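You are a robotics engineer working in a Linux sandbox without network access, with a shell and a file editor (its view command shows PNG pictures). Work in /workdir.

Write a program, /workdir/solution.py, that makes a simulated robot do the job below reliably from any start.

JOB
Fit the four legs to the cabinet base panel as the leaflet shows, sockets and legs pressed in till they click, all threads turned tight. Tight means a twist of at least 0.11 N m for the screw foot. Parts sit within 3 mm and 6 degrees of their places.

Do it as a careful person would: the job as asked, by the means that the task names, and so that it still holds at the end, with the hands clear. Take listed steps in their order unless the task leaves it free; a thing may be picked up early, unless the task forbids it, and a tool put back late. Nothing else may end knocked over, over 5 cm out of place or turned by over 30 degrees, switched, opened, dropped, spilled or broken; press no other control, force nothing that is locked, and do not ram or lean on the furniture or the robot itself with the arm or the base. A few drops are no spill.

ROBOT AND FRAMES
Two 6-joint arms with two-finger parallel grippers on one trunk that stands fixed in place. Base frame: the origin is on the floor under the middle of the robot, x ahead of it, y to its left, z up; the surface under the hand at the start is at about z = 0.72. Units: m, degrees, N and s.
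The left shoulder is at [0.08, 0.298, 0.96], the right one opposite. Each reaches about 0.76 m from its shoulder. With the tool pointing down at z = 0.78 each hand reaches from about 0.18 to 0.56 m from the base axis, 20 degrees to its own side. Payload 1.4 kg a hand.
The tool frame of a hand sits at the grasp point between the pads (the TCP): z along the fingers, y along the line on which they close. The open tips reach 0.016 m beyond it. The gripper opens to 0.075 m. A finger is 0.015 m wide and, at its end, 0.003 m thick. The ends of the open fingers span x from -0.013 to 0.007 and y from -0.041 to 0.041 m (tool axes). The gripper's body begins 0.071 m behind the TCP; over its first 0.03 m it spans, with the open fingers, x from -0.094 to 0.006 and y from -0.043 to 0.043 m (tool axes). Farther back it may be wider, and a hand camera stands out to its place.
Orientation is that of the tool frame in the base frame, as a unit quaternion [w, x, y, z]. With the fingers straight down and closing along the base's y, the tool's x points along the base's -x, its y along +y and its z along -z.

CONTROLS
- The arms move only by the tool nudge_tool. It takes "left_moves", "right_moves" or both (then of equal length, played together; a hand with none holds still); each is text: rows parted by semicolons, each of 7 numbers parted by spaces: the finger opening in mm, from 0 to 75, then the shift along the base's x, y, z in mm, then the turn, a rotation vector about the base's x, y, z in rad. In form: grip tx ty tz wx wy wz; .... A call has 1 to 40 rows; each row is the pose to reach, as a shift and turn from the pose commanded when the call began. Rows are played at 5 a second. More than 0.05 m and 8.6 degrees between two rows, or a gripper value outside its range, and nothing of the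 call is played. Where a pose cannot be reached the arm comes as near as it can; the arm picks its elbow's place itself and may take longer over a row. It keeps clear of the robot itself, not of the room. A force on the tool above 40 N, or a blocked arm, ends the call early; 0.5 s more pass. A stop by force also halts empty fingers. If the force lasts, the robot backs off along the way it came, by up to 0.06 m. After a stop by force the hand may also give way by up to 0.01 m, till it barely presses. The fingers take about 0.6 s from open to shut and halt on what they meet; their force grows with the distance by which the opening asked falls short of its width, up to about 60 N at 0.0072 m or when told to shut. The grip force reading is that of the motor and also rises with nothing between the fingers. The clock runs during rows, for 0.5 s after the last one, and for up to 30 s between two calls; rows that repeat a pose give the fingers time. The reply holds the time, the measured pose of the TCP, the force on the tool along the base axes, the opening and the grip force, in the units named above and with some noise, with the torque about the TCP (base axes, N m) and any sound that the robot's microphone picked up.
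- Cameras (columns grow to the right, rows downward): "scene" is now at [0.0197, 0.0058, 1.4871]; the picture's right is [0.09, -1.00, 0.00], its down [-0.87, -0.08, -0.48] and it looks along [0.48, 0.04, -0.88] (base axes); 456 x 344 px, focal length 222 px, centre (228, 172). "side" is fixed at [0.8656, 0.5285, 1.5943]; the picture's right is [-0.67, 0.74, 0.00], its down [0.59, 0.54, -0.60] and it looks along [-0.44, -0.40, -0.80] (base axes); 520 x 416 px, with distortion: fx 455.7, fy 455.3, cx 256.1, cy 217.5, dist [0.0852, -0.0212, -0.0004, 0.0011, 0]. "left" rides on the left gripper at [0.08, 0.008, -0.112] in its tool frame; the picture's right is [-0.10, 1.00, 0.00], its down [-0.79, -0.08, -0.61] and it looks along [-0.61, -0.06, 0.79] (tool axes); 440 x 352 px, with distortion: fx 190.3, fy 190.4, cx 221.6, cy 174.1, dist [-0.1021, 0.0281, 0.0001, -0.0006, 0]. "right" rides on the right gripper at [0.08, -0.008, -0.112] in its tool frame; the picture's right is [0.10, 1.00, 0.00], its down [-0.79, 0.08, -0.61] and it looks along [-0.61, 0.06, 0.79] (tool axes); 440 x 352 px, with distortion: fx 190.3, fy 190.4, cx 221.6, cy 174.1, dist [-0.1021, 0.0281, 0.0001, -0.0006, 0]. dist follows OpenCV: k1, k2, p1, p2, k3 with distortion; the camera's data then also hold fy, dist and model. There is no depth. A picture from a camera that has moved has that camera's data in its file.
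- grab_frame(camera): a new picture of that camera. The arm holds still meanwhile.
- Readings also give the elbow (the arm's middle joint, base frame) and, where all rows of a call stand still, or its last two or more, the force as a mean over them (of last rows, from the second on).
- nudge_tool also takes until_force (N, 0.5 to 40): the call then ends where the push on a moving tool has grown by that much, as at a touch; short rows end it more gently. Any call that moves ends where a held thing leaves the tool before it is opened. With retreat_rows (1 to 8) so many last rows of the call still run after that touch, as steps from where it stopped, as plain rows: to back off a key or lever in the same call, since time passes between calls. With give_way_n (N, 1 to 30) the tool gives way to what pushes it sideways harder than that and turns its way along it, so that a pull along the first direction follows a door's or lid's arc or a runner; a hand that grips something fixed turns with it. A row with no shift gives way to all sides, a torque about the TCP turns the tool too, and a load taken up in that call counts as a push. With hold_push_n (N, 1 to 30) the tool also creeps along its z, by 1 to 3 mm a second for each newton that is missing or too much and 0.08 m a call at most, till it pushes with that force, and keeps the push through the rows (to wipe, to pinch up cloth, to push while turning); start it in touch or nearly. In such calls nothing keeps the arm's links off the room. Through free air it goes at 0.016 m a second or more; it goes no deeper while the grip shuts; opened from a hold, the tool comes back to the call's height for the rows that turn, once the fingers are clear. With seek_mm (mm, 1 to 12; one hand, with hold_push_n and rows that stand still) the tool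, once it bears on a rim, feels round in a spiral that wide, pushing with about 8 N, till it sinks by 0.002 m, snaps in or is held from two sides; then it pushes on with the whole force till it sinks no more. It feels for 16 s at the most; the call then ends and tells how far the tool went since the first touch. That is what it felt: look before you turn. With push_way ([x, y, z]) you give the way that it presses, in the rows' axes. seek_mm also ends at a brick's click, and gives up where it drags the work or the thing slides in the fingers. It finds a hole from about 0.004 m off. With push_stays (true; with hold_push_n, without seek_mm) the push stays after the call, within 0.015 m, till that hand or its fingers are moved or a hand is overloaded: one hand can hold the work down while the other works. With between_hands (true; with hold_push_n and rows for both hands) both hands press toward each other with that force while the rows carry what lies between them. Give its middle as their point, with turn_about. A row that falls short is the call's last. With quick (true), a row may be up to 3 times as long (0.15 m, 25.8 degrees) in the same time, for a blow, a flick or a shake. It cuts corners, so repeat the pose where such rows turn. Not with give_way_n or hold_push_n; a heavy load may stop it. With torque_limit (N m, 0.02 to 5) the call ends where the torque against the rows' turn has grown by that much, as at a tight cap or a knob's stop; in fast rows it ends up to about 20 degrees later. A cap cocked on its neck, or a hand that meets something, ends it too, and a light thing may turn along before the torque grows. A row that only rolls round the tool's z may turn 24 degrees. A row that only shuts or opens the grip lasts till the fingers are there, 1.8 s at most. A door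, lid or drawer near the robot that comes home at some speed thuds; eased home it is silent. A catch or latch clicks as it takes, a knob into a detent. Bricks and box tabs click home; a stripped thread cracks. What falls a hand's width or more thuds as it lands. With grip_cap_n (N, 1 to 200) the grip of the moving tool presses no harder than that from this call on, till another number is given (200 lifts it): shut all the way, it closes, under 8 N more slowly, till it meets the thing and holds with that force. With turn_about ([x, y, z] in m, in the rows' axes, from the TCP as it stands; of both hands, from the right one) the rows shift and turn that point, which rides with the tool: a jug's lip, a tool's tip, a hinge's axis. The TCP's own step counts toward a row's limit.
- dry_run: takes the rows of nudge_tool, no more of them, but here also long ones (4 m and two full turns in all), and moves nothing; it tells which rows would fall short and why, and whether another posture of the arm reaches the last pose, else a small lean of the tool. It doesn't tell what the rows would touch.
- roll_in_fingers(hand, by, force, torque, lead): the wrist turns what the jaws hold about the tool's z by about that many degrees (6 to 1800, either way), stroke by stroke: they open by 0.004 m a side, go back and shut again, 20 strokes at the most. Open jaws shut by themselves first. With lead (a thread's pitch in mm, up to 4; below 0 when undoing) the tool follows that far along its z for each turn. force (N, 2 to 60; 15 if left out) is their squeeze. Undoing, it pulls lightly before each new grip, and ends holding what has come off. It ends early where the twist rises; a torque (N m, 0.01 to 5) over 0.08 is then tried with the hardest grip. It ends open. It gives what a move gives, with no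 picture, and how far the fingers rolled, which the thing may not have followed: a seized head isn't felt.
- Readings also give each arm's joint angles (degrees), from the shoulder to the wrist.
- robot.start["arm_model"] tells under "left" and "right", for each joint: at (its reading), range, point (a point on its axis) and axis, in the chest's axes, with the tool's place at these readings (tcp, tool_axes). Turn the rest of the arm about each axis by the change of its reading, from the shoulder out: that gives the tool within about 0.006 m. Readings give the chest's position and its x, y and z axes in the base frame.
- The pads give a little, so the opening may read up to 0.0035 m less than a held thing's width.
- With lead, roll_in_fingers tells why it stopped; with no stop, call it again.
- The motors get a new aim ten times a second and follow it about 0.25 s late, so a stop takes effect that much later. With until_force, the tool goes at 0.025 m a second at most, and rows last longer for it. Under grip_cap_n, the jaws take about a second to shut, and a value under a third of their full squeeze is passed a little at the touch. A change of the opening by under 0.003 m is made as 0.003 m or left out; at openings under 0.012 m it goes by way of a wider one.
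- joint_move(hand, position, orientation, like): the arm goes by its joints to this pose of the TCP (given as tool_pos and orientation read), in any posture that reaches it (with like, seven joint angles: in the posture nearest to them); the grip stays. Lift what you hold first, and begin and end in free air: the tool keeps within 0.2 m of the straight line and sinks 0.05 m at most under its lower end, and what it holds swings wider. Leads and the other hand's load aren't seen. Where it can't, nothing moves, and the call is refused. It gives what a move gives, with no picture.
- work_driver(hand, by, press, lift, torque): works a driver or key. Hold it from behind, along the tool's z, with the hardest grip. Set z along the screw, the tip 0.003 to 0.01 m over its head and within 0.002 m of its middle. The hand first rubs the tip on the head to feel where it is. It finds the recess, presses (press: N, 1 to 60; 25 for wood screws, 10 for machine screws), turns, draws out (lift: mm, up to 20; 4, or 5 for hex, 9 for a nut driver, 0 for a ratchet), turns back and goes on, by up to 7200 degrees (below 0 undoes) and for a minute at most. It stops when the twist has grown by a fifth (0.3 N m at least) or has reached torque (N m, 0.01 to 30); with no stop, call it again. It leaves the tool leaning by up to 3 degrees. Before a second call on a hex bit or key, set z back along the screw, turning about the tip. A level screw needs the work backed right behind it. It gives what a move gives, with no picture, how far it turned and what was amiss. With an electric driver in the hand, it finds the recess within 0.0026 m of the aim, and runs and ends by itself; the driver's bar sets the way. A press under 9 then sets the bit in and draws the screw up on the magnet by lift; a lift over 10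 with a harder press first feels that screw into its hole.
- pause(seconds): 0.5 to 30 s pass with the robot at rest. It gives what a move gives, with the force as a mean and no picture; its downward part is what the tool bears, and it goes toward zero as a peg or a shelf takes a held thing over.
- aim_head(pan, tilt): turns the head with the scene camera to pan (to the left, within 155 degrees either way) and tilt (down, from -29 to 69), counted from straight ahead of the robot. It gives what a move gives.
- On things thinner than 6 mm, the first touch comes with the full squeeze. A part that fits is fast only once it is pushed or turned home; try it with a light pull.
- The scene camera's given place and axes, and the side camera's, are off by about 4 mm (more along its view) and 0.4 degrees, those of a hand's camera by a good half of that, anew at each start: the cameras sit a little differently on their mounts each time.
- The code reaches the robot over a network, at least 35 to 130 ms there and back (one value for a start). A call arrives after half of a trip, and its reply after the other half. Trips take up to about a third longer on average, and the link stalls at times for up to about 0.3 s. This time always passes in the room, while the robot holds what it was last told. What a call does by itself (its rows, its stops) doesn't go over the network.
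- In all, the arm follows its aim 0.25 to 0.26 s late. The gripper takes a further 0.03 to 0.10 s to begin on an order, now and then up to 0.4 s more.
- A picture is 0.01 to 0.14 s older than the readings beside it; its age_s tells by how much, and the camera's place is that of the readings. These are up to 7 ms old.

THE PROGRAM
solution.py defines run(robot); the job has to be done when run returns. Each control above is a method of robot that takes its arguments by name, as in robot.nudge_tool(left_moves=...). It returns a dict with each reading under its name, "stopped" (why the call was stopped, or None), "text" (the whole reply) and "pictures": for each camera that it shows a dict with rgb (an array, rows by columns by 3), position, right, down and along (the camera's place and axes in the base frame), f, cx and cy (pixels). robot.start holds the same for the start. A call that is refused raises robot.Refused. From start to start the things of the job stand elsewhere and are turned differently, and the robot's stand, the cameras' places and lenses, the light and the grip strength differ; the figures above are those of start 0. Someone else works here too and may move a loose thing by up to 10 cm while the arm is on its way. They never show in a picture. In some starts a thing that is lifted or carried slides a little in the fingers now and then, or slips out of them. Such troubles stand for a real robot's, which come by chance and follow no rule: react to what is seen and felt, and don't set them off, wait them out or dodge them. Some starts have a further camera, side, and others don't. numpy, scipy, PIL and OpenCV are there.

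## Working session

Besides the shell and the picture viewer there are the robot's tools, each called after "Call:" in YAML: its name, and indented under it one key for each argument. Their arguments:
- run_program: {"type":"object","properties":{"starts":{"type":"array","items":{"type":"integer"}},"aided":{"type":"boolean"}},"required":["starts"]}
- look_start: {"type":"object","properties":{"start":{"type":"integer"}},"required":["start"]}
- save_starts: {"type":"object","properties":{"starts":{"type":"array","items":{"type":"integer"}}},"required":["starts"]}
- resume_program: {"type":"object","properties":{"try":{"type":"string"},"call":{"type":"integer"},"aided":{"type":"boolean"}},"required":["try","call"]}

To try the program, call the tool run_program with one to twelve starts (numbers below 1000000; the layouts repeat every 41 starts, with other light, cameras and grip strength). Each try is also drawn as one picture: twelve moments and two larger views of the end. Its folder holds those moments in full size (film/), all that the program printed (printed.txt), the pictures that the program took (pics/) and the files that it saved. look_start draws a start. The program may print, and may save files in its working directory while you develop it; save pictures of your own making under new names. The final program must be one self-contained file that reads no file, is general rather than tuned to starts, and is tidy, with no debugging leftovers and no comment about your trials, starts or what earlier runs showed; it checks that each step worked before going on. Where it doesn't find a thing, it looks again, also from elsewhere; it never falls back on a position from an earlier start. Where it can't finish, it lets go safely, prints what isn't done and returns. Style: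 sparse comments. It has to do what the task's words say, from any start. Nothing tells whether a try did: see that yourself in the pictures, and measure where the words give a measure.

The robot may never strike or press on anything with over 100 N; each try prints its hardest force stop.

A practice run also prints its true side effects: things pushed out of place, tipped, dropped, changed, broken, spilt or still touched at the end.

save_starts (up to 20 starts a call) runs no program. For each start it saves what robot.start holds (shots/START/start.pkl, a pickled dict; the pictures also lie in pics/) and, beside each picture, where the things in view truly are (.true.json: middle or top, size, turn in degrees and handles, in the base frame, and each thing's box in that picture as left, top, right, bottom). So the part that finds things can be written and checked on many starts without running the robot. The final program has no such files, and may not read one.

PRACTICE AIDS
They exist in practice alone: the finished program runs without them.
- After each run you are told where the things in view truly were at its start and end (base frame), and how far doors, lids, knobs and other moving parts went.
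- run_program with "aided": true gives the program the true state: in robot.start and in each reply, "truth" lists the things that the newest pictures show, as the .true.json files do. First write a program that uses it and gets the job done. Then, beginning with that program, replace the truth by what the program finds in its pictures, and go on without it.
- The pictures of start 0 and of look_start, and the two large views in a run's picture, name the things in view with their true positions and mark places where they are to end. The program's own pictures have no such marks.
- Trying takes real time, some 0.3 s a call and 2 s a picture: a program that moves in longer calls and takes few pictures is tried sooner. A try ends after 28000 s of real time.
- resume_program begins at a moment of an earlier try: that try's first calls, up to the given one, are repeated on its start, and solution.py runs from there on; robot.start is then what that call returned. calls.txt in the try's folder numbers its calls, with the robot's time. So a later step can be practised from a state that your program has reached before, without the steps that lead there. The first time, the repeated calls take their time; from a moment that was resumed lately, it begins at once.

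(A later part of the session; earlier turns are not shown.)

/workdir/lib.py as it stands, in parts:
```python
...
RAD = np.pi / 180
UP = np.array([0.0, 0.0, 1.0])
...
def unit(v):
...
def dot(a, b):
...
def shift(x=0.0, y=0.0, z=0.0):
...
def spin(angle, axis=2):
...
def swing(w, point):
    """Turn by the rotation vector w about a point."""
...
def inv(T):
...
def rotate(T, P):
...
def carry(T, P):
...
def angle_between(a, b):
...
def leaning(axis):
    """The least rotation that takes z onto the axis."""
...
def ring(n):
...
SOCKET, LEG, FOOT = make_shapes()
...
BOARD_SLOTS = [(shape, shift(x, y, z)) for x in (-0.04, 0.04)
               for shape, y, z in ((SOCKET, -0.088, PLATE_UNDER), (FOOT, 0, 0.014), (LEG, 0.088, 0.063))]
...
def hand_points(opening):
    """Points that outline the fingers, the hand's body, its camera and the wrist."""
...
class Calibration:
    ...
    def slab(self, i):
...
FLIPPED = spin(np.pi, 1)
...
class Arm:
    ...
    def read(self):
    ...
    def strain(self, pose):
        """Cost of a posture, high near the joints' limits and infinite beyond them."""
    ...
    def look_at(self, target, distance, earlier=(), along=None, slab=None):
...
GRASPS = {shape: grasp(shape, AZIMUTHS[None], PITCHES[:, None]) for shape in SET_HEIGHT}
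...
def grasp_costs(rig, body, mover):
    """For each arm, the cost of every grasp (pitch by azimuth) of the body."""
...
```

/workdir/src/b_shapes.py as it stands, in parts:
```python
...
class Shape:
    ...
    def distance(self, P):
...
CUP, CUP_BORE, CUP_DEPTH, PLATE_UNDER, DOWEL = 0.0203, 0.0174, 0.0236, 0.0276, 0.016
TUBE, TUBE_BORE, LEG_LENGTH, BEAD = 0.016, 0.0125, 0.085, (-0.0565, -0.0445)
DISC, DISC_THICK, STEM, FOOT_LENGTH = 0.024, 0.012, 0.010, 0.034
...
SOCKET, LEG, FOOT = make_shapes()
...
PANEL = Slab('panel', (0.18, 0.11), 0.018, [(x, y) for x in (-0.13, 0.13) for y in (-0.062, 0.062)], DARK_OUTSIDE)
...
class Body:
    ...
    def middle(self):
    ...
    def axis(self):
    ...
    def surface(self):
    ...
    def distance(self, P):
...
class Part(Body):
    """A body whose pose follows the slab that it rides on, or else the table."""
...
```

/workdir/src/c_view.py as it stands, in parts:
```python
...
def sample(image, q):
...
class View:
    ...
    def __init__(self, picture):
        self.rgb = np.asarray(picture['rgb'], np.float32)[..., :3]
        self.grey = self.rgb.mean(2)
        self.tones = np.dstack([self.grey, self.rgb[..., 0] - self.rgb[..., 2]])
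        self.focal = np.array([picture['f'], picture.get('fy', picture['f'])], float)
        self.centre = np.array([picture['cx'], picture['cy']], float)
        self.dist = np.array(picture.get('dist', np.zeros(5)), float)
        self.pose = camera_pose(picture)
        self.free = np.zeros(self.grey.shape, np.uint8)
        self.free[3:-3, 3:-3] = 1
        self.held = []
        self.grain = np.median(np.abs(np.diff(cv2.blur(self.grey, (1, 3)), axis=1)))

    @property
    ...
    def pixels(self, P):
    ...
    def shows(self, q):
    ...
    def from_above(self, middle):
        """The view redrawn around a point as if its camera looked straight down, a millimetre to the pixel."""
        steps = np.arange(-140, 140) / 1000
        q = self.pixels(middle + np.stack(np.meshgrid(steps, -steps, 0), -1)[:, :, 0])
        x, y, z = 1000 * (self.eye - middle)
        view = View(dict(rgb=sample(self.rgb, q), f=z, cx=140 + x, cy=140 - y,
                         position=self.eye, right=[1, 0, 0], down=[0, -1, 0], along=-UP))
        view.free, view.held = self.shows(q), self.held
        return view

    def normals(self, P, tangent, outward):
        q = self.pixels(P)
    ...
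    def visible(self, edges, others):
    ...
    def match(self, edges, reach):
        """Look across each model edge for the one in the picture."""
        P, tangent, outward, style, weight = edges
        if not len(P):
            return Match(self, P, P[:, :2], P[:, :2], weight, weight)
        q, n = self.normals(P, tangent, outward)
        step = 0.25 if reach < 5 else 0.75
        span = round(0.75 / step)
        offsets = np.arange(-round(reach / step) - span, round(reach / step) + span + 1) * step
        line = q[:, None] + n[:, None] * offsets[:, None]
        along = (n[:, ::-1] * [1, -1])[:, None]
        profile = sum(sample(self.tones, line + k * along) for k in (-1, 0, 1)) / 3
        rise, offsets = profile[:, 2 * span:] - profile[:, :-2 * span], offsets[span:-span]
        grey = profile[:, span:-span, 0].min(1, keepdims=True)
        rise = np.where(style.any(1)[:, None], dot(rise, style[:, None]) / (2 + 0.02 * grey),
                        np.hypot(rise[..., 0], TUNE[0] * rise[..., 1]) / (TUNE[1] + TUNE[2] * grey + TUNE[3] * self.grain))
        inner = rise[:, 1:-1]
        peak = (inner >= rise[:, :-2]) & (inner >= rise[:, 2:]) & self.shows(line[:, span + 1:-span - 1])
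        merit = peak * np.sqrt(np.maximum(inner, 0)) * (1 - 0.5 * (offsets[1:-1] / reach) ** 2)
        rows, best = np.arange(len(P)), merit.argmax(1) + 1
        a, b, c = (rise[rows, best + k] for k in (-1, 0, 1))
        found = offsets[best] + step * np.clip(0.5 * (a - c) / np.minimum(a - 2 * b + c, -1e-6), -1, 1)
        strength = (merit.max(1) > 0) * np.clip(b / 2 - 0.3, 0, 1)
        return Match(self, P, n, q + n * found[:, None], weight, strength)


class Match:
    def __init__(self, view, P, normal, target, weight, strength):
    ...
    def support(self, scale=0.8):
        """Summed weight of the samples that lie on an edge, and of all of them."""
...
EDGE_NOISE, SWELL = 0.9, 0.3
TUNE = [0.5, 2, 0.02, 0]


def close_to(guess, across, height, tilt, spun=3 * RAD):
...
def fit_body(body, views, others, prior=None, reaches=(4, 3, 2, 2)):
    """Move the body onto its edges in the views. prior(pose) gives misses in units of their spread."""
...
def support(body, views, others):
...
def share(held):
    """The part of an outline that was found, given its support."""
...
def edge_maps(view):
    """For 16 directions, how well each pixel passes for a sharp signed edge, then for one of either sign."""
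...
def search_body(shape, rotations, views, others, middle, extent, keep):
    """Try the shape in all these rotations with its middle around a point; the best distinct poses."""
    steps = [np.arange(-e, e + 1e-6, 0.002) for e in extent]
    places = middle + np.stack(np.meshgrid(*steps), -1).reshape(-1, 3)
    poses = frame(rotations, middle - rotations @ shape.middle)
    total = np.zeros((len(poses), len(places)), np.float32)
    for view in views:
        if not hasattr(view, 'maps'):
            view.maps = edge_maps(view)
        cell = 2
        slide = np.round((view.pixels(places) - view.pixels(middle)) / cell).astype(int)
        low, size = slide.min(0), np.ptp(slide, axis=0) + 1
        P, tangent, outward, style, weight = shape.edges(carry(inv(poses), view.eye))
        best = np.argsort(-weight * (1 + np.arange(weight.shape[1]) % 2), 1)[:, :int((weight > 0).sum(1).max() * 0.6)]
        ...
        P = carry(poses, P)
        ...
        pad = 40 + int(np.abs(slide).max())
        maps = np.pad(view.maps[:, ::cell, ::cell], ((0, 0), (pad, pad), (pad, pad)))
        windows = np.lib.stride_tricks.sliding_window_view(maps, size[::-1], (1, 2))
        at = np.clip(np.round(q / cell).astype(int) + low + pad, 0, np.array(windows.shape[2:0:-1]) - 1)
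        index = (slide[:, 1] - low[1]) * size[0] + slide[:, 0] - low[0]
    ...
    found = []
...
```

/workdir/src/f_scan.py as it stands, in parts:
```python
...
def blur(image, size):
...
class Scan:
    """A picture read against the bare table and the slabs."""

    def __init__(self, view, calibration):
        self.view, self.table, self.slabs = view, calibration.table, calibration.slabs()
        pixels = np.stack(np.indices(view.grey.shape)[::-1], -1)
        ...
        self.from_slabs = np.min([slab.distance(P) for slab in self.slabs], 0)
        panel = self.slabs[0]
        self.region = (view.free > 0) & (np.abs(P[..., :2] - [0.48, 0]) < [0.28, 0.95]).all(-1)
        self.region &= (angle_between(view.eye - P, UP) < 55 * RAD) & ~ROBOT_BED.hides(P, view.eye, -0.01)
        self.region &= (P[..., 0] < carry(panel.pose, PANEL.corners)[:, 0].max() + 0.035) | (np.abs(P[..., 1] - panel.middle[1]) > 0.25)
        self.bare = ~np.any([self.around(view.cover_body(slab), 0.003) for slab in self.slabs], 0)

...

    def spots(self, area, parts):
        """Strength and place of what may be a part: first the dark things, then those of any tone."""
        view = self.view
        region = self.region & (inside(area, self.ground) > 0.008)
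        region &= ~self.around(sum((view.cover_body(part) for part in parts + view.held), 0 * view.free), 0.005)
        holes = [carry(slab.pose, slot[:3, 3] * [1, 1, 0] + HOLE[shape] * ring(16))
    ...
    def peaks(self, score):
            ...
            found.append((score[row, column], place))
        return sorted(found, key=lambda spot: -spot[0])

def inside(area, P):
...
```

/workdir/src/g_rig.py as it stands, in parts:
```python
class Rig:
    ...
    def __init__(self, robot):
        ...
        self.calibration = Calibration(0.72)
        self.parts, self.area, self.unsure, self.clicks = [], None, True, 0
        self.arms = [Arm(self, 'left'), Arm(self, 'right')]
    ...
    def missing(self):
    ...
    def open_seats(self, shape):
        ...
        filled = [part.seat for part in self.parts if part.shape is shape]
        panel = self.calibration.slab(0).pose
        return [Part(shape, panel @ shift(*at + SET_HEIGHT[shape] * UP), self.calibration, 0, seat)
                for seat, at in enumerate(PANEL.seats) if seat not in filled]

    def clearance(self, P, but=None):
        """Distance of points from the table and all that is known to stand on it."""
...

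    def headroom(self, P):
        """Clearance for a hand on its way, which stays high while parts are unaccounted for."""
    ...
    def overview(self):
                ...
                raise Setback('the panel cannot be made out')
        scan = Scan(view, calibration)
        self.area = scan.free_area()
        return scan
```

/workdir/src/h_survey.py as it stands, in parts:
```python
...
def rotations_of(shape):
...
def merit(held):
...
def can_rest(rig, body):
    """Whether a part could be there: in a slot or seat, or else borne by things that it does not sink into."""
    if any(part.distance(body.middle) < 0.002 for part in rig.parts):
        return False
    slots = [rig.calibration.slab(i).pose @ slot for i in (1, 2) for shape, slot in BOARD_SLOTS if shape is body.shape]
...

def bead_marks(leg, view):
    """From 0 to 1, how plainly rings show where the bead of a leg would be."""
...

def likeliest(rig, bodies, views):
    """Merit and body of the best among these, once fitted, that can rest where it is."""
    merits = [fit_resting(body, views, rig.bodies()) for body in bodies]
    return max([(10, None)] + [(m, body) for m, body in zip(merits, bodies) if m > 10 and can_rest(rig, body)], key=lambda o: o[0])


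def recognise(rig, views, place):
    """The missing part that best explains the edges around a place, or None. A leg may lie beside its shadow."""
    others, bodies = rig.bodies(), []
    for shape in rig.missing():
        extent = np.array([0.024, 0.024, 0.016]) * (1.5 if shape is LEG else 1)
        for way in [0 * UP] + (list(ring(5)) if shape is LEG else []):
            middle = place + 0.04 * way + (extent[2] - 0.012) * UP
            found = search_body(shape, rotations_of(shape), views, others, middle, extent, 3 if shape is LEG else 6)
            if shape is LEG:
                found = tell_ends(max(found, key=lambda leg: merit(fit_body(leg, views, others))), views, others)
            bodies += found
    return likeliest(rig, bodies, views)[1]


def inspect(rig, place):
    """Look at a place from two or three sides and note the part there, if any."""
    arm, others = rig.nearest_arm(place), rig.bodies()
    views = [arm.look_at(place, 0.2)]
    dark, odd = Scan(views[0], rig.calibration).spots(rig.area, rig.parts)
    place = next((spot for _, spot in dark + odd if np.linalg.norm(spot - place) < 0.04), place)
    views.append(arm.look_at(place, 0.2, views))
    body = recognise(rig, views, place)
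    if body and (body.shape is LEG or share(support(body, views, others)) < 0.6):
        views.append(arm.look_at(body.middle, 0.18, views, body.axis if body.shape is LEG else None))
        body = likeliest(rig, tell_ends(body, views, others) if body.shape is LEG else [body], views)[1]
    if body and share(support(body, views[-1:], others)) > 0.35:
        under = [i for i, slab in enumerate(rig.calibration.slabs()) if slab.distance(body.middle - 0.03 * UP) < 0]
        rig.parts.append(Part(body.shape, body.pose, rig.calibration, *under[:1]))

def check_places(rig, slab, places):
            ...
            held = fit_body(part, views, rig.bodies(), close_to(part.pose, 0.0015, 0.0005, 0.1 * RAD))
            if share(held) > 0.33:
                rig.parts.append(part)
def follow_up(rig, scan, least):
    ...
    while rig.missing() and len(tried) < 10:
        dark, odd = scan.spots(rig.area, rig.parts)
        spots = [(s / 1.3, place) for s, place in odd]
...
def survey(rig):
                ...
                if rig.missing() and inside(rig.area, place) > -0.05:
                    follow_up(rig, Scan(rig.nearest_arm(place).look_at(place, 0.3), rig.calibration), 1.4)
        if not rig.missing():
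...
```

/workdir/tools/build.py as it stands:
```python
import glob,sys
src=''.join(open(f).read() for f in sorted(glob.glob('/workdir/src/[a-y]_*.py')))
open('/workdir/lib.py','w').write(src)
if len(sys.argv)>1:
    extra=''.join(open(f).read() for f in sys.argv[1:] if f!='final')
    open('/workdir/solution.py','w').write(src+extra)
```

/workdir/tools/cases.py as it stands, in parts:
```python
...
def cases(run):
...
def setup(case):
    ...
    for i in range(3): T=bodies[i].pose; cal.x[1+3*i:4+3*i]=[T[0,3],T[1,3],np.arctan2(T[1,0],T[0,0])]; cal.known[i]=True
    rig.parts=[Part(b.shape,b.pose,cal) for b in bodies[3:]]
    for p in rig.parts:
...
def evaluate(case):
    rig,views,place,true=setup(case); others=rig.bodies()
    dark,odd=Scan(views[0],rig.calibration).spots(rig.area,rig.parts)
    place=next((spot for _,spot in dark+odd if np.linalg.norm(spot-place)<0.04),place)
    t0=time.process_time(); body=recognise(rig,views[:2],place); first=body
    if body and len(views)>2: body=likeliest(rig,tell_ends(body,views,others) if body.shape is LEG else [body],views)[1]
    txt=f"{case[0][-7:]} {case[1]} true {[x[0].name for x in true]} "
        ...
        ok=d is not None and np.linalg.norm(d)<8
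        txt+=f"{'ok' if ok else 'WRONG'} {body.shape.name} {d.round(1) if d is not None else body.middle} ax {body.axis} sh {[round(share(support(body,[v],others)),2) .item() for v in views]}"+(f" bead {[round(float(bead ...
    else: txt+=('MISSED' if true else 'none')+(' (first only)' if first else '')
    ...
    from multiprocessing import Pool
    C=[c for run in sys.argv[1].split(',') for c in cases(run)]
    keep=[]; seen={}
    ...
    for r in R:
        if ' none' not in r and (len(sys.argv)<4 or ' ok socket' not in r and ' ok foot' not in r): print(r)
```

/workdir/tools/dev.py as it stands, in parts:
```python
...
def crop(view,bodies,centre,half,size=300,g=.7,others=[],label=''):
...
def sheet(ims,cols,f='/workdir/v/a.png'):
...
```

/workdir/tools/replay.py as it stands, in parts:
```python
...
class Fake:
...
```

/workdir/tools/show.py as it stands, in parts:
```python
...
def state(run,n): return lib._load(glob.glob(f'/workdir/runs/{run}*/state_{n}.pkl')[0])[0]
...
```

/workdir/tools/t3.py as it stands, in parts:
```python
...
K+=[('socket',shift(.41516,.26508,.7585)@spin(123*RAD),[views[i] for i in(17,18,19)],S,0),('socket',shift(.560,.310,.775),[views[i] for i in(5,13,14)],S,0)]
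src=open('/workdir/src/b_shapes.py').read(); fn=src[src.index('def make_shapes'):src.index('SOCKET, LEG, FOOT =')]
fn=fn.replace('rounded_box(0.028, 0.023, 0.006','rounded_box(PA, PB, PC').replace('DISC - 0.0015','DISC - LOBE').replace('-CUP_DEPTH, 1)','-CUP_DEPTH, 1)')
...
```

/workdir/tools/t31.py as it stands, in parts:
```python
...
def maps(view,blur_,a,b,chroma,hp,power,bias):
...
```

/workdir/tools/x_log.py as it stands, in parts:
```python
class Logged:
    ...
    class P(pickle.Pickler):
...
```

```bash
cd /workdir; python3 - <<'E'
p='src/c_view.py'; s=open(p).read()
s=s.replace('''        grey = profile[:, span:-span, 0].min(1, keepdims=True)
        rise = np.where(style.any(1)[:, None], dot(rise, style[:, None]) / (2 + 0.02 * grey),
                        np.hypot(rise[..., 0], TUNE[0] * rise[..., 1]) / (TUNE[1] + TUNE[2] * grey + TUNE[3] * self.grain))
''','''        rise = np.where(style.any(1)[:, None], dot(rise, style[:, None]), 2 * np.linalg.norm(rise, axis=-1))
        rise = rise / (2 + 0.02 * profile[:, span:-span, 0].min(1, keepdims=True))
''')
s=s.replace("        self.grain = np.median(np.abs(np.diff(cv2.blur(self.grey, (1, 3)), axis=1)))\n","").replace("\nTUNE = [0.5, 2, 0.02, 0]","")
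s=s.replace('''        return view

    def normals''','''        view.maps = edge_maps(view)[:, ::2, ::2]
        return view

    def normals''')
s=s.replace('''        if not hasattr(view, 'maps'):
            view.maps = edge_maps(view)
        cell = 2
''','').replace("view.pixels(middle)) / cell)","view.pixels(middle)) / 2)").replace("view.maps[:, ::cell, ::cell]","view.maps").replace("np.round(q / cell)","np.round(q / 2)")
s=s.replace('"""Try the shape in all these rotations with its middle around a point; the best distinct poses."""','"""Try the shape in all these rotations with its middle around a point, in views from above; the best distinct poses."""')
open(p,'w').write(s)

p='src/b_shapes.py'; s=open(p).read()
s=s.replace("0.085, (-0.0565, -0.0445)","0.085, -0.0505")
open(p,'w').write(s)

p='src/h_survey.py'; s=open(p).read()
a=s.index('def bead_marks'); b=s.index('def likeliest')
s=s[:a]+'''def bead_marks(leg, views):
    """From 0 to 1, how plainly a leg shows rings at its bead and none elsewhere."""
    heights, ridges = np.arange(-0.0805, -0.004, 0.0015), 0
    for view in views:
        toward = unit(carry(inv(leg.pose), view.eye) * [1, 1, 0])
        q = view.pixels(carry(leg.pose, TUBE * rotate(spin(np.linspace(-0.9, 0.9, 24)), toward) + heights[:, None, None] * UP))
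        bands = np.log(sample(view.grey, q) + 8).reshape(-1, 4, 6).mean(2)
        ridges += np.abs(np.diff(bands, 2, axis=0)).mean(1) * view.shows(q).all() / len(views)
    off = np.abs(heights[1:-1] - BEAD)
    return np.clip(ridges[off < 0.005].mean() / (np.percentile(ridges[off > 0.009], 70) + 0.002) / 2 - 0.5, 0, 1)


def worth(body, views, others):
    return merit(support(body, views, others)) + (15 * len(views) * bead_marks(body, views) if body.shape is LEG else 0)


def fit_resting(body, views, others):
    """Fit a body, exactly upright or level if it is nearly so. Tells whether it shows."""
    held = fit_body(body, views, others)
    upright = abs(body.axis[2]) > np.cos(4 * RAD)
    if upright or (body.shape is LEG and abs(body.axis[2]) < np.sin(6 * RAD)):
        way = unit(body.axis * ([0, 0, 1] if upright else [1, 1, 0]))
        body.pose = swing(np.cross(body.axis, way), body.middle) @ body.pose
        held = fit_body(body, views, others, close_to(body.pose, 0.003, 0.003, 0.1 * RAD), (3, 2, 2))
    if body.shape is not LEG:
        return share(held) > 0.45
    return share(held) > (0.55 if bead_marks(body, views) > 0.35 else 0.7 if upright else 1)


def tell_ends(leg, views, others):
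    """The best readings of a leg's outline: either end on top, and anywhere along its axis."""
    return [max((Body(LEG, pose @ shift(z=z)) for z in np.arange(-0.024, 0.025, 0.002)), key=lambda b: worth(b, views, others))
            for pose in (leg.pose, leg.pose @ shift(z=-LEG_LENGTH) @ FLIPPED)]


'''+s[b:]
a=s.index('def likeliest'); b=s.index('def inspect')
s=s[:a]+'''def likeliest(rig, bodies, views):
    """The best among these bodies, once fitted, that can rest where it is."""
    others = rig.bodies()
    merits = [(worth(body, views, others), body) for body in bodies if fit_resting(body, views, others) and can_rest(rig, body)]
    return max([(10, None)] + merits, key=lambda option: option[0])[1]


def possible_legs(rig, above, place):
    """Legs that lean at a place, or lie or stand around it: the place may be only a leg's shadow."""
    others = rig.bodies()
    legs = search_body(LEG, rotations_of(LEG), above, others, place + 0.012 * UP, (0.036, 0.036, 0.024), 3)
    for step in np.mgrid[-1:2, -1:2, :1].reshape(3, -1).T:
        spot = rig.ground(place + 0.044 * step)
        for axes, height in ((ring(72), TUBE), (np.array([UP, -UP]), LEG_LENGTH / 2)):
            legs += search_body(LEG, leaning(axes), above, others, spot + height * UP, (0.022, 0.022, 0), 1)
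    return legs


def recognise(rig, views, place):
    """The missing part that best explains the edges around a place, or None."""
    others, above, bodies = rig.bodies(), [view.from_above(place) for view in views], []
    for shape in rig.missing():
        if shape is LEG:
            legs = sorted(possible_legs(rig, above, place), key=lambda leg: -merit(fit_body(leg, views, others)))
            bodies += [reading for leg in legs[:4] for reading in tell_ends(leg, views, others)]
        else:
            bodies += search_body(shape, rotations_of(shape), above, others, place + 0.004 * UP, (0.024, 0.024, 0.016), 6)
    return likeliest(rig, bodies, views)


'''+s[b:]
s=s.replace("[body], views)[1]","[body], views)")
s=s.replace('''    if any(part.distance(body.middle) < 0.002 for part in rig.parts):
        return False''','''    if rig.margin(body.middle) < 0 or any(part.distance(body.middle) < 0.002 for part in rig.parts):
        return False''')
s=s.replace('''    dark, odd = Scan(views[0], rig.calibration).spots(rig.area, rig.parts)''','''    dark, odd = Scan(views[0], rig).spots()''')
s=s.replace("scan.spots(rig.area, rig.parts)","scan.spots()").replace("look_at(place, 0.3), rig.calibration)","look_at(place, 0.3), rig)")
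s=s.replace('''        under = [i for i, slab in enumerate(rig.calibration.slabs()) if slab.distance(body.middle - 0.03 * UP) < 0]
        rig.parts.append(Part(body.shape, body.pose, rig.calibration, *under[:1]))''','''        rig.parts.append(Part(body.shape, body.pose, rig.calibration, rig.slab_under(body.middle)))''')
open(p,'w').write(s)

p='src/f_scan.py'; s=open(p).read()
s=s.replace('''    def __init__(self, view, calibration):
        self.view, self.table, self.slabs = view, calibration.table, calibration.slabs()''','''    def __init__(self, view, rig):
        self.view, self.rig, self.table, self.slabs = view, rig, rig.calibration.table, rig.calibration.slabs()''')
s=s.replace("        panel = self.slabs[0]\n","")
s=s.replace("(P[..., 0] < carry(panel.pose, PANEL.corners)[:, 0].max() + 0.035) | (np.abs(P[..., 1] - panel.middle[1]) > 0.25)","(P[..., 0] < rig.leaflet[0] + 0.02) | (np.abs(P[..., 1] - rig.leaflet[1]) > 0.25)")
s=s.replace("def spots(self, area, parts):","def spots(self):").replace("inside(area, self.ground) > 0.008","inside(self.rig.area, self.ground) > 0.008").replace("for part in parts + view.held","for part in self.rig.parts + view.held")
s=s.replace("        return sorted(found, key=lambda spot: -spot[0])","        return sorted((spot for spot in found if self.rig.margin(spot[1]) > 0), key=lambda spot: -spot[0])")
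open(p,'w').write(s)

p='src/g_rig.py'; s=open(p).read()
s=s.replace("self.parts, self.area, self.unsure, self.clicks = [], None, True, 0","self.parts, self.area, self.leaflet, self.unsure, self.clicks = [], None, None, True, 0")
a=s.index("        panel = self.calibration.slab(0)\n        foot"); b=s.index("    def headroom")
s=s[:a]+'''        return np.minimum(room, self.margin(P))

    def margin(self, P):
        """Distance of points from the leaflet, which leans back behind the panel, and from what flanks the free area."""
        height, (x, y) = P[..., 2] - self.calibration.table, self.leaflet
        leaflet = np.maximum.reduce([0.92 * (x - P[..., 0]) + 0.39 * height, height - 0.28, np.abs(P[..., 1] - y) - 0.31])
        return np.minimum(leaflet, np.maximum(inside(self.area, P), height - 0.10))

'''+s[b:]
s=s.replace('''    def clearance(self, P, but=None):''','''    def slab_under(self, point):
        slabs = enumerate(self.calibration.slabs())
        return next((i for i, slab in slabs if slab.distance(np.r_[point[:2], slab.middle[2]]) < 0), None)

    def ground(self, point):
        """The place on the table or a slab that lies plumb with a point."""
        i = self.slab_under(point)
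        return np.r_[point[:2], self.calibration.table if i is None else self.calibration.slab(i).pose[2, 3]]

    def clearance(self, P, but=None):''')
s=s.replace("        scan = Scan(view, calibration)\n","""        if self.leaflet is None:
            self.leaflet = calibration.slab(0).surface[:, 0].max() + 0.015, calibration.slab(0).middle[1]
        scan = Scan(view, self)
""")
open(p,'w').write(s)

p='tools/cases.py'; s=open(p).read()
s=s.replace("    rig.parts=[Part(b.shape","    rig.leaflet=cal.slab(0).surface[:,0].max()+.015,cal.slab(0).middle[1]\n    rig.parts=[Part(b.shape")
s=s.replace("Scan(views[0],rig.calibration).spots(rig.area,rig.parts)","Scan(views[0],rig).spots()").replace("[body],views)[1]","[body],views)").replace("{[round(float(bead_marks(body,v)),1) for v in views]}","{bead_marks(body,views):.2f}")
s=s.replace("C=[c for run in sys.argv[1].split(',') for c in cases(run)]","C=[c for pat in sys.argv[1].split(',') for run in sorted(glob.glob('/workdir/runs/'+pat)) for c in cases(os.path.basename(run))]")
s=s.replace("""        if ' none' not in r and (len(sys.argv)<4 or ' ok socket' not in r and ' ok foot' not in r): print(r)""","""        if ' none' not in r and (len(sys.argv)<4 or ' ok ' not in r): print(r)
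    for name in ('socket','leg','foot'):
        print(name,'least shares',sorted(min(eval(re.findall(r'sh (\\[.*?\\])',r)[0])) for r in R if ' ok '+name in r)[:8])
    print('bead',sorted(re.findall(r'bead (\\S+)',r)[0] for r in R if ' ok leg' in r)[:8],'time',np.mean([float(r.split()[-1][:-1]) for r in R]))""")
open(p,'w').write(s)
E
python3 tools/build.py; cd tools; time OMP_NUM_THREADS=1 python3 cases.py '019*,018*,016*' 2 x
```

```text
197 cases; 92 none; 70 ok
start99 [16, 18, 20] true ['leg'] MISSED 5s
start70 [17, 19] true ['socket'] MISSED 8s
start70 [27, 29] true ['foot'] MISSED 8s
start70 [31, 33, 35] true ['leg'] WRONG leg [ -8.3 -27.6  -1.4] ax [1. 0. 0.] sh [0.54, 0.61, 0.73] bead 1.00 8s
start70 [41, 43] true ['socket'] WRONG leg [ 0.49 -0.31  0.74] ax [1.   0.01 0.  ] sh [0.81, 0.5] bead 0.67 9s
start70 [45, 47, 49] true ['leg'] MISSED 9s
start70 [53, 55, 57] true ['socket'] MISSED (first only) 5s
start70 [59, 61] true ['foot'] WRONG foot [ -2.6 -22.1  -1.8] ax [-0.18 -0.21  0.96] sh [0.41, 0.53] 5s
start70 [63, 65] true ['leg'] MISSED 5s
start70 [131, 133, 135] true ['foot'] MISSED (first only) 3s
start70 [137, 139] true ['leg'] MISSED 3s
start70 [141, 143] true ['leg'] WRONG leg [ -5.2 -18.1   3.4] ax [ 1. -0.  0.] sh [0.8, 0.83] bead 1.00 3s
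start70 [155, 157] true ['foot'] WRONG leg [ 0.45 -0.52  0.76] ax [-0.01 -1.    0.  ] sh [0.5, 0.67] bead 1.00 3s
start70 [170, 172] true ['leg'] WRONG leg [73.9 23.1 -8.8] ax [-0.02  1.   -0.  ] sh [0.59, 0.53] bead 0.95 3s
start70 [174, 176, 178] true ['leg'] WRONG leg [ -3.7 -20.6   0.6] ax [ 1. -0.  0.] sh [0.77, 0.62, 0.61] bead 1.00 4s
start70 [196, 198, 200] true ['foot'] MISSED (first only) 3s
start70 [212, 214, 216] true ['foot'] WRONG foot [ -4.3 -17.3   2.5] ax [-0.08  0.03  1.  ] sh [0.87, 0.31, 0.2] 3s
start70 [218, 220] true ['leg'] MISSED 3s
start70 [226, 228] true ['foot'] MISSED 3s
start70 [230, 232] true ['leg', 'foot'] MISSED 3s
start70 [240, 242] true ['foot'] MISSED 3s
start70 [244, 246] true ['leg'] WRONG leg [83.7 18.5 -7.1] ax [-0.01  1.   -0.  ] sh [0.75, 0.63] bead 0.82 3s
start70 [248, 250] true ['leg', 'foot'] MISSED 3s
start70 [252, 254] true ['leg'] MISSED 3s
start70 [438, 440] true ['foot'] MISSED 3s
start70 [506, 508, 510] true ['foot'] MISSED (first only) 4s
start70 [623, 625] true ['foot'] MISSED 1s
start70 [816, 818, 820] true ['leg'] WRONG leg [ -7.1 -15.4   3. ] ax [ 1. -0.  0.] sh [0.84, 0.58, 0.79] bead 1.00 4s
start70 [830, 832] true ['leg', 'leg'] WRONG leg [ -6.  -14.6   1.5] ax [ 1.   -0.01  0.  ] sh [0.82, 0.82] bead 1.00 3s
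start70 [834, 836, 838] true ['leg'] MISSED (first only) 3s
start70 [840, 842] true ['foot'] MISSED 3s
start70 [852, 854] true ['leg', 'foot'] MISSED 3s
start70 [862, 864, 866] true ['leg'] MISSED (first only) 3s
start70 [874, 876] true [] WRONG leg [ 0.43 -0.37  0.76] ax [-0.01 -1.    0.  ] sh [0.74, 0.47] bead 1.00 3s
start23 [441, 443, 445] true ['foot'] MISSED 3s
socket least shares [0.51, 0.61, 0.64, 0.67, 0.68, 0.69, 0.69, 0.72]
leg least shares [0.48, 0.56, 0.59, 0.59, 0.61, 0.64, 0.64, 0.65]
foot least shares [0.51, 0.52, 0.64, 0.64, 0.7, 0.86, 0.86, 0.87]
bead ['0.38', '0.39', '0.54', '0.61', '0.61', '0.67', '0.82', '0.88'] time 4.380710659898477
real	8m26.022s
user	14m51.045s
sys	0m34.387s
```

```bash
cd /workdir/tools; cat > t35.py <<'E'
from cases import *
ims=[]
for run,n in [a.split(':') for a in sys.argv[1:]]:
    c=[c for c in cases(run) if c[1] and c[1][0]==int(n)][0]
    rig,views,place,true=setup(c); others=rig.bodies()
    dark,odd=Scan(views[0],rig).spots(); place=next((spot for _,spot in dark+odd if np.linalg.norm(spot-place)<0.04),place)
    print(run,place,[(t[0].name,t[1],t[2]['tilt']) for t in true],[s.name for s in rig.missing()])
    import lib
    old=lib.likeliest; L=[]
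    lib.likeliest=lambda r,b,v:(L.extend(b),old(r,b,v))[1]
    body=lib.recognise(rig,views[:2],place); lib.likeliest=old
    L.sort(key=lambda b:-worth(b,views[:2],others))
    for b in L[:3]: print('  ',b.shape.name,b.middle.round(3),b.axis,round(worth(b,views[:2],others)),share(support(b,views[:2],others)).round(2),can_rest(rig,b),rig.margin(b.middle).round(3),b.shape is LEG and bead_marks(b,views[:2]))
    ims+=[crop(v,[L[0]],true[0][1] if true else place,.07,220,g=.8,label=f'{run[-3:]} {n}') for v in views]
sheet(ims,7)
E
OMP_NUM_THREADS=1 python3 t35.py 019_start99:16 016_start23:441 018_start75:25
```

```text
019_start99 [0.34 0.39 0.74] [('leg', array([0.36, 0.39, 0.74]), 90)] ['socket']
   socket [0.35 0.37 0.73] [ 0.49 -0.36 -0.79] 31 0.45 False 0.195 False
   socket [0.36 0.41 0.73] [ 0.61 -0.09 -0.79] 16 0.38 False 0.154 False
   socket [0.36 0.4  0.74] [-0.36  0.21 -0.91] 16 0.38 True 0.16 False
016_start23 [0.56 0.24 0.74] [('foot', array([0.56, 0.24, 0.74]), 56)] ['leg', 'foot']
   leg [0.52 0.28 0.77] [-0.01  1.    0.  ] 50 0.4 True 0.109 1.0
   foot [0.56 0.24 0.73] [0.6  0.37 0.71] 36 0.54 False 0.063 False
   leg [0.5  0.24 0.76] [ 0.01 -1.   -0.  ] 31 0.35 False 0.124 0.7499722
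018_start75 [ 0.46 -0.64  0.74] [('socket', array([ 0.47, -0.64,  0.74]), 48), ('leg', array([ 0.54, -0.65,  0.74]), 90)] ['socket']
   socket [ 0.46 -0.64  0.74] [ 0.   -0.74  0.68] 99 0.67 True 0.103 False
   socket [ 0.46 -0.64  0.74] [-0.01 -0.73  0.68] 94 0.65 True 0.103 False
   socket [ 0.46 -0.64  0.74] [ 0.05 -0.73  0.68] 63 0.54 False 0.103 False
```

View /workdir/v/a.png

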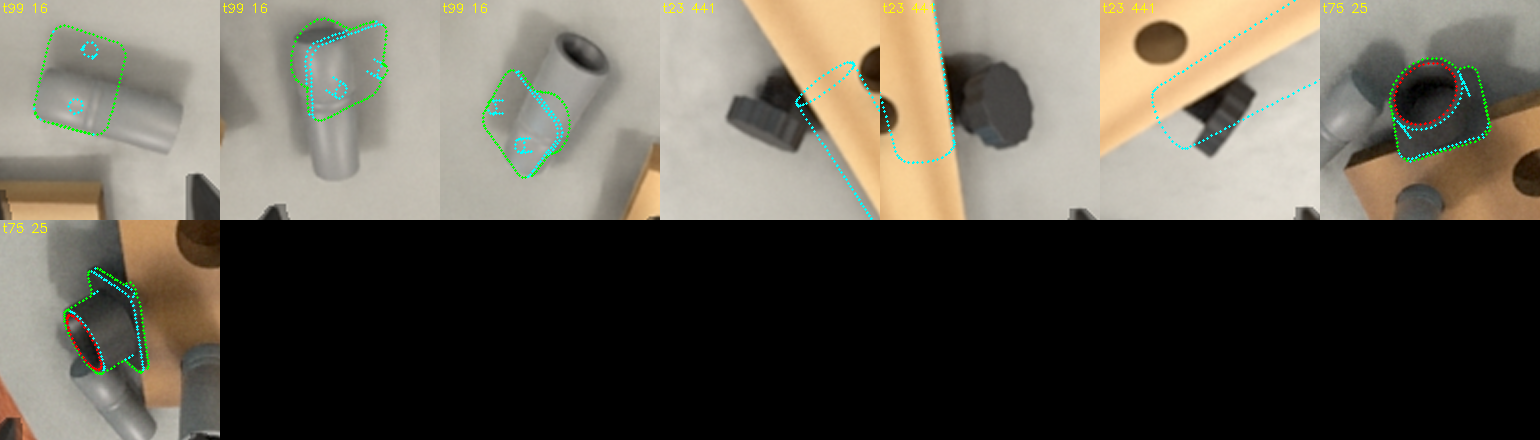

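```bash
cd /workdir; python3 - <<'E'
p='src/h_survey.py'; s=open(p).read()
s=s.replace('''def bead_marks(leg, views):''','''def wooden(body, views, others):
    """The part of a body's surface that shows the colour of wood."""
    P = carry(body.pose, body.shape.surface * [0.7, 0.7, 0.9])
    tones = np.vstack([view.tones[tuple(np.round(view.pixels(view.visible([P], others)[0])).astype(int).T[::-1])] for view in views])
    return np.sum(tones[:, 1] > 0.25 * (tones[:, 0] + 20)) / max(len(tones), 1)


def bead_marks(leg, views):''')
open(p,'w').write(s)
E
python3 tools/build.py; cd tools; cat > t36.py <<'E'
from cases import *
def f(run):
    log=Fake(run).log; out=[]
    ends=[(int(l.split()[0]),int(l.split()[3])) for l in open(f'/workdir/runs/{run}/dev.txt') if ' places ' in l][:2]
    T={(t['name'],tuple(t['centre'])):t for o in log[:ends[-1][0]+1] if isinstance(o[2],dict) for t in o[2].get('truth',[])}
    for n,slab in ends:
        calls=[i for i in range(n+1) if log[i][0]=='grab_frame' and log[i][1]['camera']!='scene'][-2:]
        rig,views,_,_=setup((run,calls,np.zeros(3),None)); cal=rig.calibration; rig.parts=[]
        panel=[t for t in T.values() if 'panel' in t['name']][0]; off=cal.slab(0).middle-panel['centre']
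        for shape,local in sorted(BOARD_SLOTS,key=lambda p:-p[1][2,3]):
            part=Part(shape,cal.slab(slab).pose@local,cal,slab); others=rig.bodies()
            held=fit_body(part,views,others,close_to(part.pose,.0015,.0005,.1*RAD))
            d=min(np.linalg.norm(np.array(t['centre'])+off-part.middle) for t in T.values() if KIND.get(t['name']) is shape)
            ok=d<.012; out.append((shape.name,ok,round(share(held),2),round(wooden(part,views,others),2),run[-3:]))
            if ok: rig.parts.append(part)
    return out
if __name__=='__main__':
    from multiprocessing import Pool
    runs=[os.path.basename(r) for p in sys.argv[1].split(',') for r in sorted(glob.glob('/workdir/runs/'+p)) if 'start70' not in r]
    O=[x for o in Pool(2).map(f,runs) for x in o]
    for name in ('socket','leg','foot'):
        t=[x for x in O if x[0]==name and x[1]]; n=[x for x in O if x[0]==name and not x[1]]
        s=lambda L:' '.join(f'{x[2]}/{x[3]}({x[4]})' for x in L)
        print(name,len(t),'true low',s(sorted(t,key=lambda x:x[2])[:6]),'| woody',s(sorted(t,key=lambda x:-x[3])[:4]))
        print('   ',len(n),'false high',s(sorted(n,key=lambda x:-x[2])[:6]),'| grey',s(sorted(n,key=lambda x:x[3])[:5]))
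E
OMP_NUM_THREADS=1 python3 t36.py '019*,018*,016*'
```

```text
socket 29 true low 0.53/0.04(t33) 0.6/0.05(t76) 0.63/0.07(t75) 0.67/0.01(t77) 0.67/0.06(t23) 0.73/0.02(104) | woody 0.77/0.28(t94) 0.8/0.19(102) 0.82/0.19(t90) 0.78/0.18(t89)
    47 false high 0.24/1.0(t75) 0.2/0.99(t65) 0.19/0.99(t87) 0.19/1.0(t90) 0.19/1.0(t76) 0.18/1.0(t85) | grey 0.19/0.99(t87) 0.2/0.99(t65) 0.1/1.0(102) 0.11/1.0(102) 0.09/1.0(104)
leg 58 true low 0.27/0.06(t77) 0.27/0.35(t33) 0.32/0.0(t75) 0.35/0.23(t33) 0.36/0.13(t65) 0.43/0.0(t77) | woody 0.47/0.38(t65) 0.27/0.35(t33) 0.88/0.34(t90) 0.73/0.33(t89)
    18 false high 0.52/0.92(t75) 0.34/1.0(t84) 0.34/0.83(t90) 0.32/1.0(t87) 0.31/1.0(109) 0.3/0.91(t92) | grey 0.34/0.83(t90) 0.23/0.86(t77) 0.3/0.91(t92) 0.52/0.92(t75) 0.2/0.95(t76)
foot 63 true low 0.26/0.06(t33) 0.26/0.0(t33) 0.28/0.08(t33) 0.34/0.17(t76) 0.47/0.1(t76) 0.67/0.0(t76) | woody 0.34/0.17(t76) 0.47/0.1(t76) 0.28/0.08(t33) 0.26/0.06(t33)
    13 false high 0.17/0.98(t65) 0.15/1.0(109) 0.14/1.0(t89) 0.14/0.96(t94) 0.12/1.0(t85) 0.11/1.0(104) | grey 0.1/0.95(t87) 0.14/0.96(t94) 0.17/0.98(t65) 0.08/0.98(t23) 0.05/1.0(102)
```

```bash
cd /workdir; python3 - <<'E'
p='src/h_survey.py'; s=open(p).read()
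s=s.replace('''    if body.shape is not LEG:
        return share(held) > 0.45
    return share(held) > (0.55 if bead_marks(body, views) > 0.35 else 0.7 if upright else 1)''','''    least = 0.45 if body.shape is not LEG else 0.55 if bead_marks(body, views) > 0.3 else 0.7 if upright else 1
    return share(held) > least and not wooden(body, views, others)''')
s=s.replace('"""The part of a body\'s surface that shows the colour of wood."""','"""Whether most of a body\'s surface shows the colour of wood."""')
s=s.replace("return np.sum(tones[:, 1] > 0.25 * (tones[:, 0] + 20)) / max(len(tones), 1)","return np.sum(tones[:, 1] > 0.25 * (tones[:, 0] + 20)) > 0.6 * len(tones)")
s=s.replace("            if share(held) > 0.33:","            if share(held) > 0.33 and not wooden(part, views, rig.bodies()):")
open(p,'w').write(s)
E
python3 tools/build.py; cd tools; cat > t37.py <<'E'
from cases import *
c=[c for c in cases('016_start23') if c[1] and c[1][0]==441][0]
rig,views,place,true=setup(c); others=rig.bodies(); print(true,[ {k:share(h).round(2) for k,h in v.support.items()} for v in views])
dark,odd=Scan(views[0],rig).spots(); place=next((spot for _,spot in dark+odd if np.linalg.norm(spot-place)<0.04),place)
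L=search_body(FOOT,rotations_of(FOOT),[v.from_above(place) for v in views[:2]],others,place+.004*UP,(.024,.024,.016),6)
ims=[]
for b in L:
    ax=b.axis.copy(); ok=fit_resting(b,views[:2],others); print(ax,b.axis,(b.middle-true[0][1])*1000,ok,can_rest(rig,b),share(support(b,views[:2],others)),b.surface[:,2].min()-rig.calibration.table,rig.calibration.slab(1).distance(b.surface).min())
b=max(L,key=lambda b:worth(b,views[:2],others))
sheet([crop(v,[b,rig.calibration.slab(1)],b.middle,.06,300,others=others[:0]) for v in views],3)
E
python3 t37.py
```

```text
[(<lib.Shape object at 0x7fe0ad526710>, array([0.56, 0.24, 0.74]), {'name': 'screw foot', 'centre': [0.568, 0.233, 0.737], 'size': [0.048, 0.048, 0.034], 'yaw': 150.0, 'tilt': 56, 'foot_top_z': [0.7, 0.775]})] [{1: np.float64(0.96)}, {0: np.float64(0.82), 1: np.float64(0.96)}, {0: np.float64(0.8), 1: np.float64(0.89), 2: np.float64(0.84)}]
[0.63 0.4  0.67] [0.6  0.37 0.71] [-3.15 -0.78 -3.29] True False 0.5384996240601112 -0.005396304995430201 0.0032082999346974006
[-0.29  0.51  0.81] [-0.24  0.5   0.83] [ 2.65 -2.57 -2.57] False False 0.37543905061740035 -0.005227360172689766 0.000958028465382621
[0.86 0.4  0.31] [0.83 0.48 0.28] [-0.05  0.59 -6.01] False False 0.43808629387151254 -0.009445781953064225 0.004911132499929499
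[ 0.1  -0.18 -0.98] [ 0.13 -0.19 -0.97] [ 3.32 -3.48 -2.95] False False 0.3205830371232635 -0.007733485245536964 0.005956389683993257
[ 0.71 -0.21 -0.67] [ 0.71 -0.22 -0.67] [-6.57  6.08 11.22] False True 0.38309433193196657 -1.439293545979492e-05 0.0052086416325823875
[ 0.31 -0.68 -0.67] [ 0.29 -0.66 -0.69] [-0.28  6.68  1.64] False False 0.41909345606155307 -0.00952166811718369 0.0037713534805388083
```

View /workdir/v/a.png

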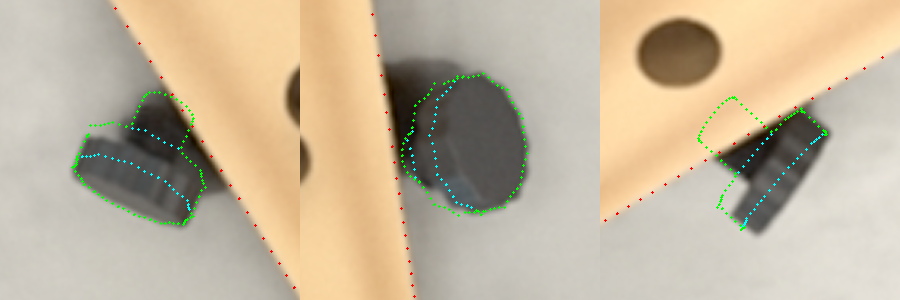

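```bash
cd /workdir; python3 - <<'E'
p='src/h_survey.py'; s=open(p).read()
a=s.index('def likeliest'); b=s.index('def possible_legs')
s=s[:a]+'''def likeliest(rig, bodies, views):
    """The best among these bodies, once fitted and shaken about, that can rest where it is."""
    def rated(body):
        valid = fit_resting(body, views, others) and can_rest(rig, body)
        return worth(body, views, others), valid, body

    others, shakes = rig.bodies(), np.random.default_rng(0).normal(size=(8, 6)) * np.repeat([0.0015, 6 * RAD], 3)
    options = [rated(body) for body in bodies]
    best = max(options, key=lambda option: option[0])[2]
    options += [rated(Body(best.shape, shift(*x[:3]) @ swing(x[3:], best.middle) @ best.pose)) for x in shakes]
    return max([(10, None)] + [(value, body) for value, valid, body in options if valid], key=lambda option: option[0])[1]


'''+s[b:]
open(p,'w').write(s)
E
python3 tools/build.py; cd tools; time OMP_NUM_THREADS=1 python3 cases.py '019*,018_start55,018_start65,018_start7[5-7],016*,015*' 1 x
```

```text
108 cases; 52 none; 55 ok
start99 [16, 18, 20] true ['leg'] MISSED 5s
socket least shares [0.62, 0.63, 0.69, 0.69, 0.73, 0.73, 0.75, 0.75]
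leg least shares [0.6, 0.62, 0.64, 0.64, 0.65, 0.66, 0.66, 0.68]
foot least shares [0.52, 0.64, 0.72, 0.76, 0.86, 0.88, 0.89]
bead ['0.40', '0.60', '0.62', '0.69', '0.91', '0.97', '1.00', '1.00'] time 5.888888888888889
real	6m3.412s
user	10m44.745s
sys	0m30.607s
```

```bash
cd /workdir/tools; cat > t38.py <<'E'
from cases import *
rig=state('018_start75',249); cal=rig.calibration
rig.leaflet=cal.slab(0).surface[:,0].max()+.015,cal.slab(0).middle[1]
print(rig.area,[ (s.middle.round(3),np.arctan2(s.pose[1,0],s.pose[0,0])/RAD) for s in cal.slabs()])
for p in rig.parts: print(p.shape.name,p.middle.round(3),p.axis.round(2),p.seat)
leg=[p for p in rig.parts if p.shape is LEG and abs(p.axis[2])<.5][0]
arm=rig.arms[1]; tools=leg.pose@GRASPS[LEG]
tilt=angle_between(tools[...,:3,2],-UP); st=arm.strain(tools); ok=(tilt<62*RAD)&np.isfinite(st); print(ok.sum(), np.linalg.norm((leg.middle-arm.chain.base)[:2]))
P=carry(tools[ok],hand_points(.048)); print('room',np.sort(rig.clearance(P,leg).min(-1))[-5:]*1000,'margin',np.sort(rig.margin(P).min(-1))[-5:]*1000)
c=grasp_costs(rig,leg,leg); print(c.min(),np.isfinite(c).sum())
E
python3 t38.py; grep -n -E "PLAN|SETBACK|state" ../runs/018_start75/dev.txt | tail -22 | cut -c1-170
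```

```text
[[ 0.75 -0.66  1.05]
 [ 0.6   0.8   0.85]
 [ 0.    1.    0.52]
 [-0.58 -0.81  0.47]
 [ 0.01 -1.    0.75]] [(array([ 0.47, -0.16,  0.73]), np.float64(90.64249432602212)), (array([0.46, 0.2 , 0.74]), np.float64(-0.10721572142512369)), (array([ 0.46, -0.49,  0.74]), np.float64(179.7551598008471))]
foot [0.42 0.2  0.75] [-0. -0.  1.] None
foot [0.5  0.2  0.75] [ 0. -0.  1.] None
foot [ 0.49 -0.49  0.75] [0. 0. 1.] None
foot [ 0.41 -0.49  0.75] [-0.  0.  1.] None
socket [ 0.54 -0.03  0.75] [0. 0. 1.] 2
socket [ 0.54 -0.29  0.75] [0. 0. 1.] 0
socket [ 0.41 -0.03  0.75] [0. 0. 1.] 3
socket [ 0.41 -0.29  0.75] [0. 0. 1.] 1
leg [ 0.54 -0.03  0.79] [0. 0. 1.] 2
leg [ 0.54 -0.29  0.79] [0. 0. 1.] 0
leg [ 0.41 -0.03  0.79] [0. 0. 1.] 3
101:210 348s PLAN left leg[0.418, 0.283, 0.77]/0 -> 3 leg[0.412, -0.034, 0.788]/0 cost 0.16 pitch -5 tool tilts [5, 5] cpu 1.7
112:234 383s -- state 234 real 536
113:234 383s PLAN right leg[0.414, -0.582, 0.77]/0 -> 1 leg[0.415, -0.295, 0.788]/0 cost 0.00 pitch 0 tool tilts [0, 0] cpu 0.5
114:237 392s SETBACK Setback('the leg is not where it was seen')
115:237 392s -- state 237 real 543
119:249 423s -- state 249 real 578
120:249 423s SETBACK Setback('no leg can be brought to its place')
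121:249 423s -- state 249 real 581
125:261 456s -- state 261 real 616
126:261 456s SETBACK Setback('no leg can be brought to its place')
127:261 456s -- state 261 real 620
131:273 490s -- state 273 real 655
132:273 490s SETBACK Setback('no leg can be brought to its place')
133:273 490s -- state 273 real 658
138:289 536s -- state 289 real 707
139:289 536s SETBACK Setback('no leg can be brought to its place')
140:289 536s -- state 289 real 710
144:301 571s -- state 301 real 745
145:301 571s SETBACK Setback('no leg can be brought to its place')
146:301 571s -- state 301 real 749
150:313 605s -- state 313 real 783
151:313 605s SETBACK Setback('no leg can be brought to its place')Traceback (most recent call last):
  File "/workdir/tools/t38.py", line 6, in <module>
    leg=[p for p in rig.parts if p.shape is LEG and abs(p.axis[2])<.5][0]
        ~~~~~~~~~~~~~~~~~~~~~~~~~~~~~~~~~~~~~~~~~~~~~~~~~~~~~~~~~~~~~~^^^
IndexError: list index out of range
```

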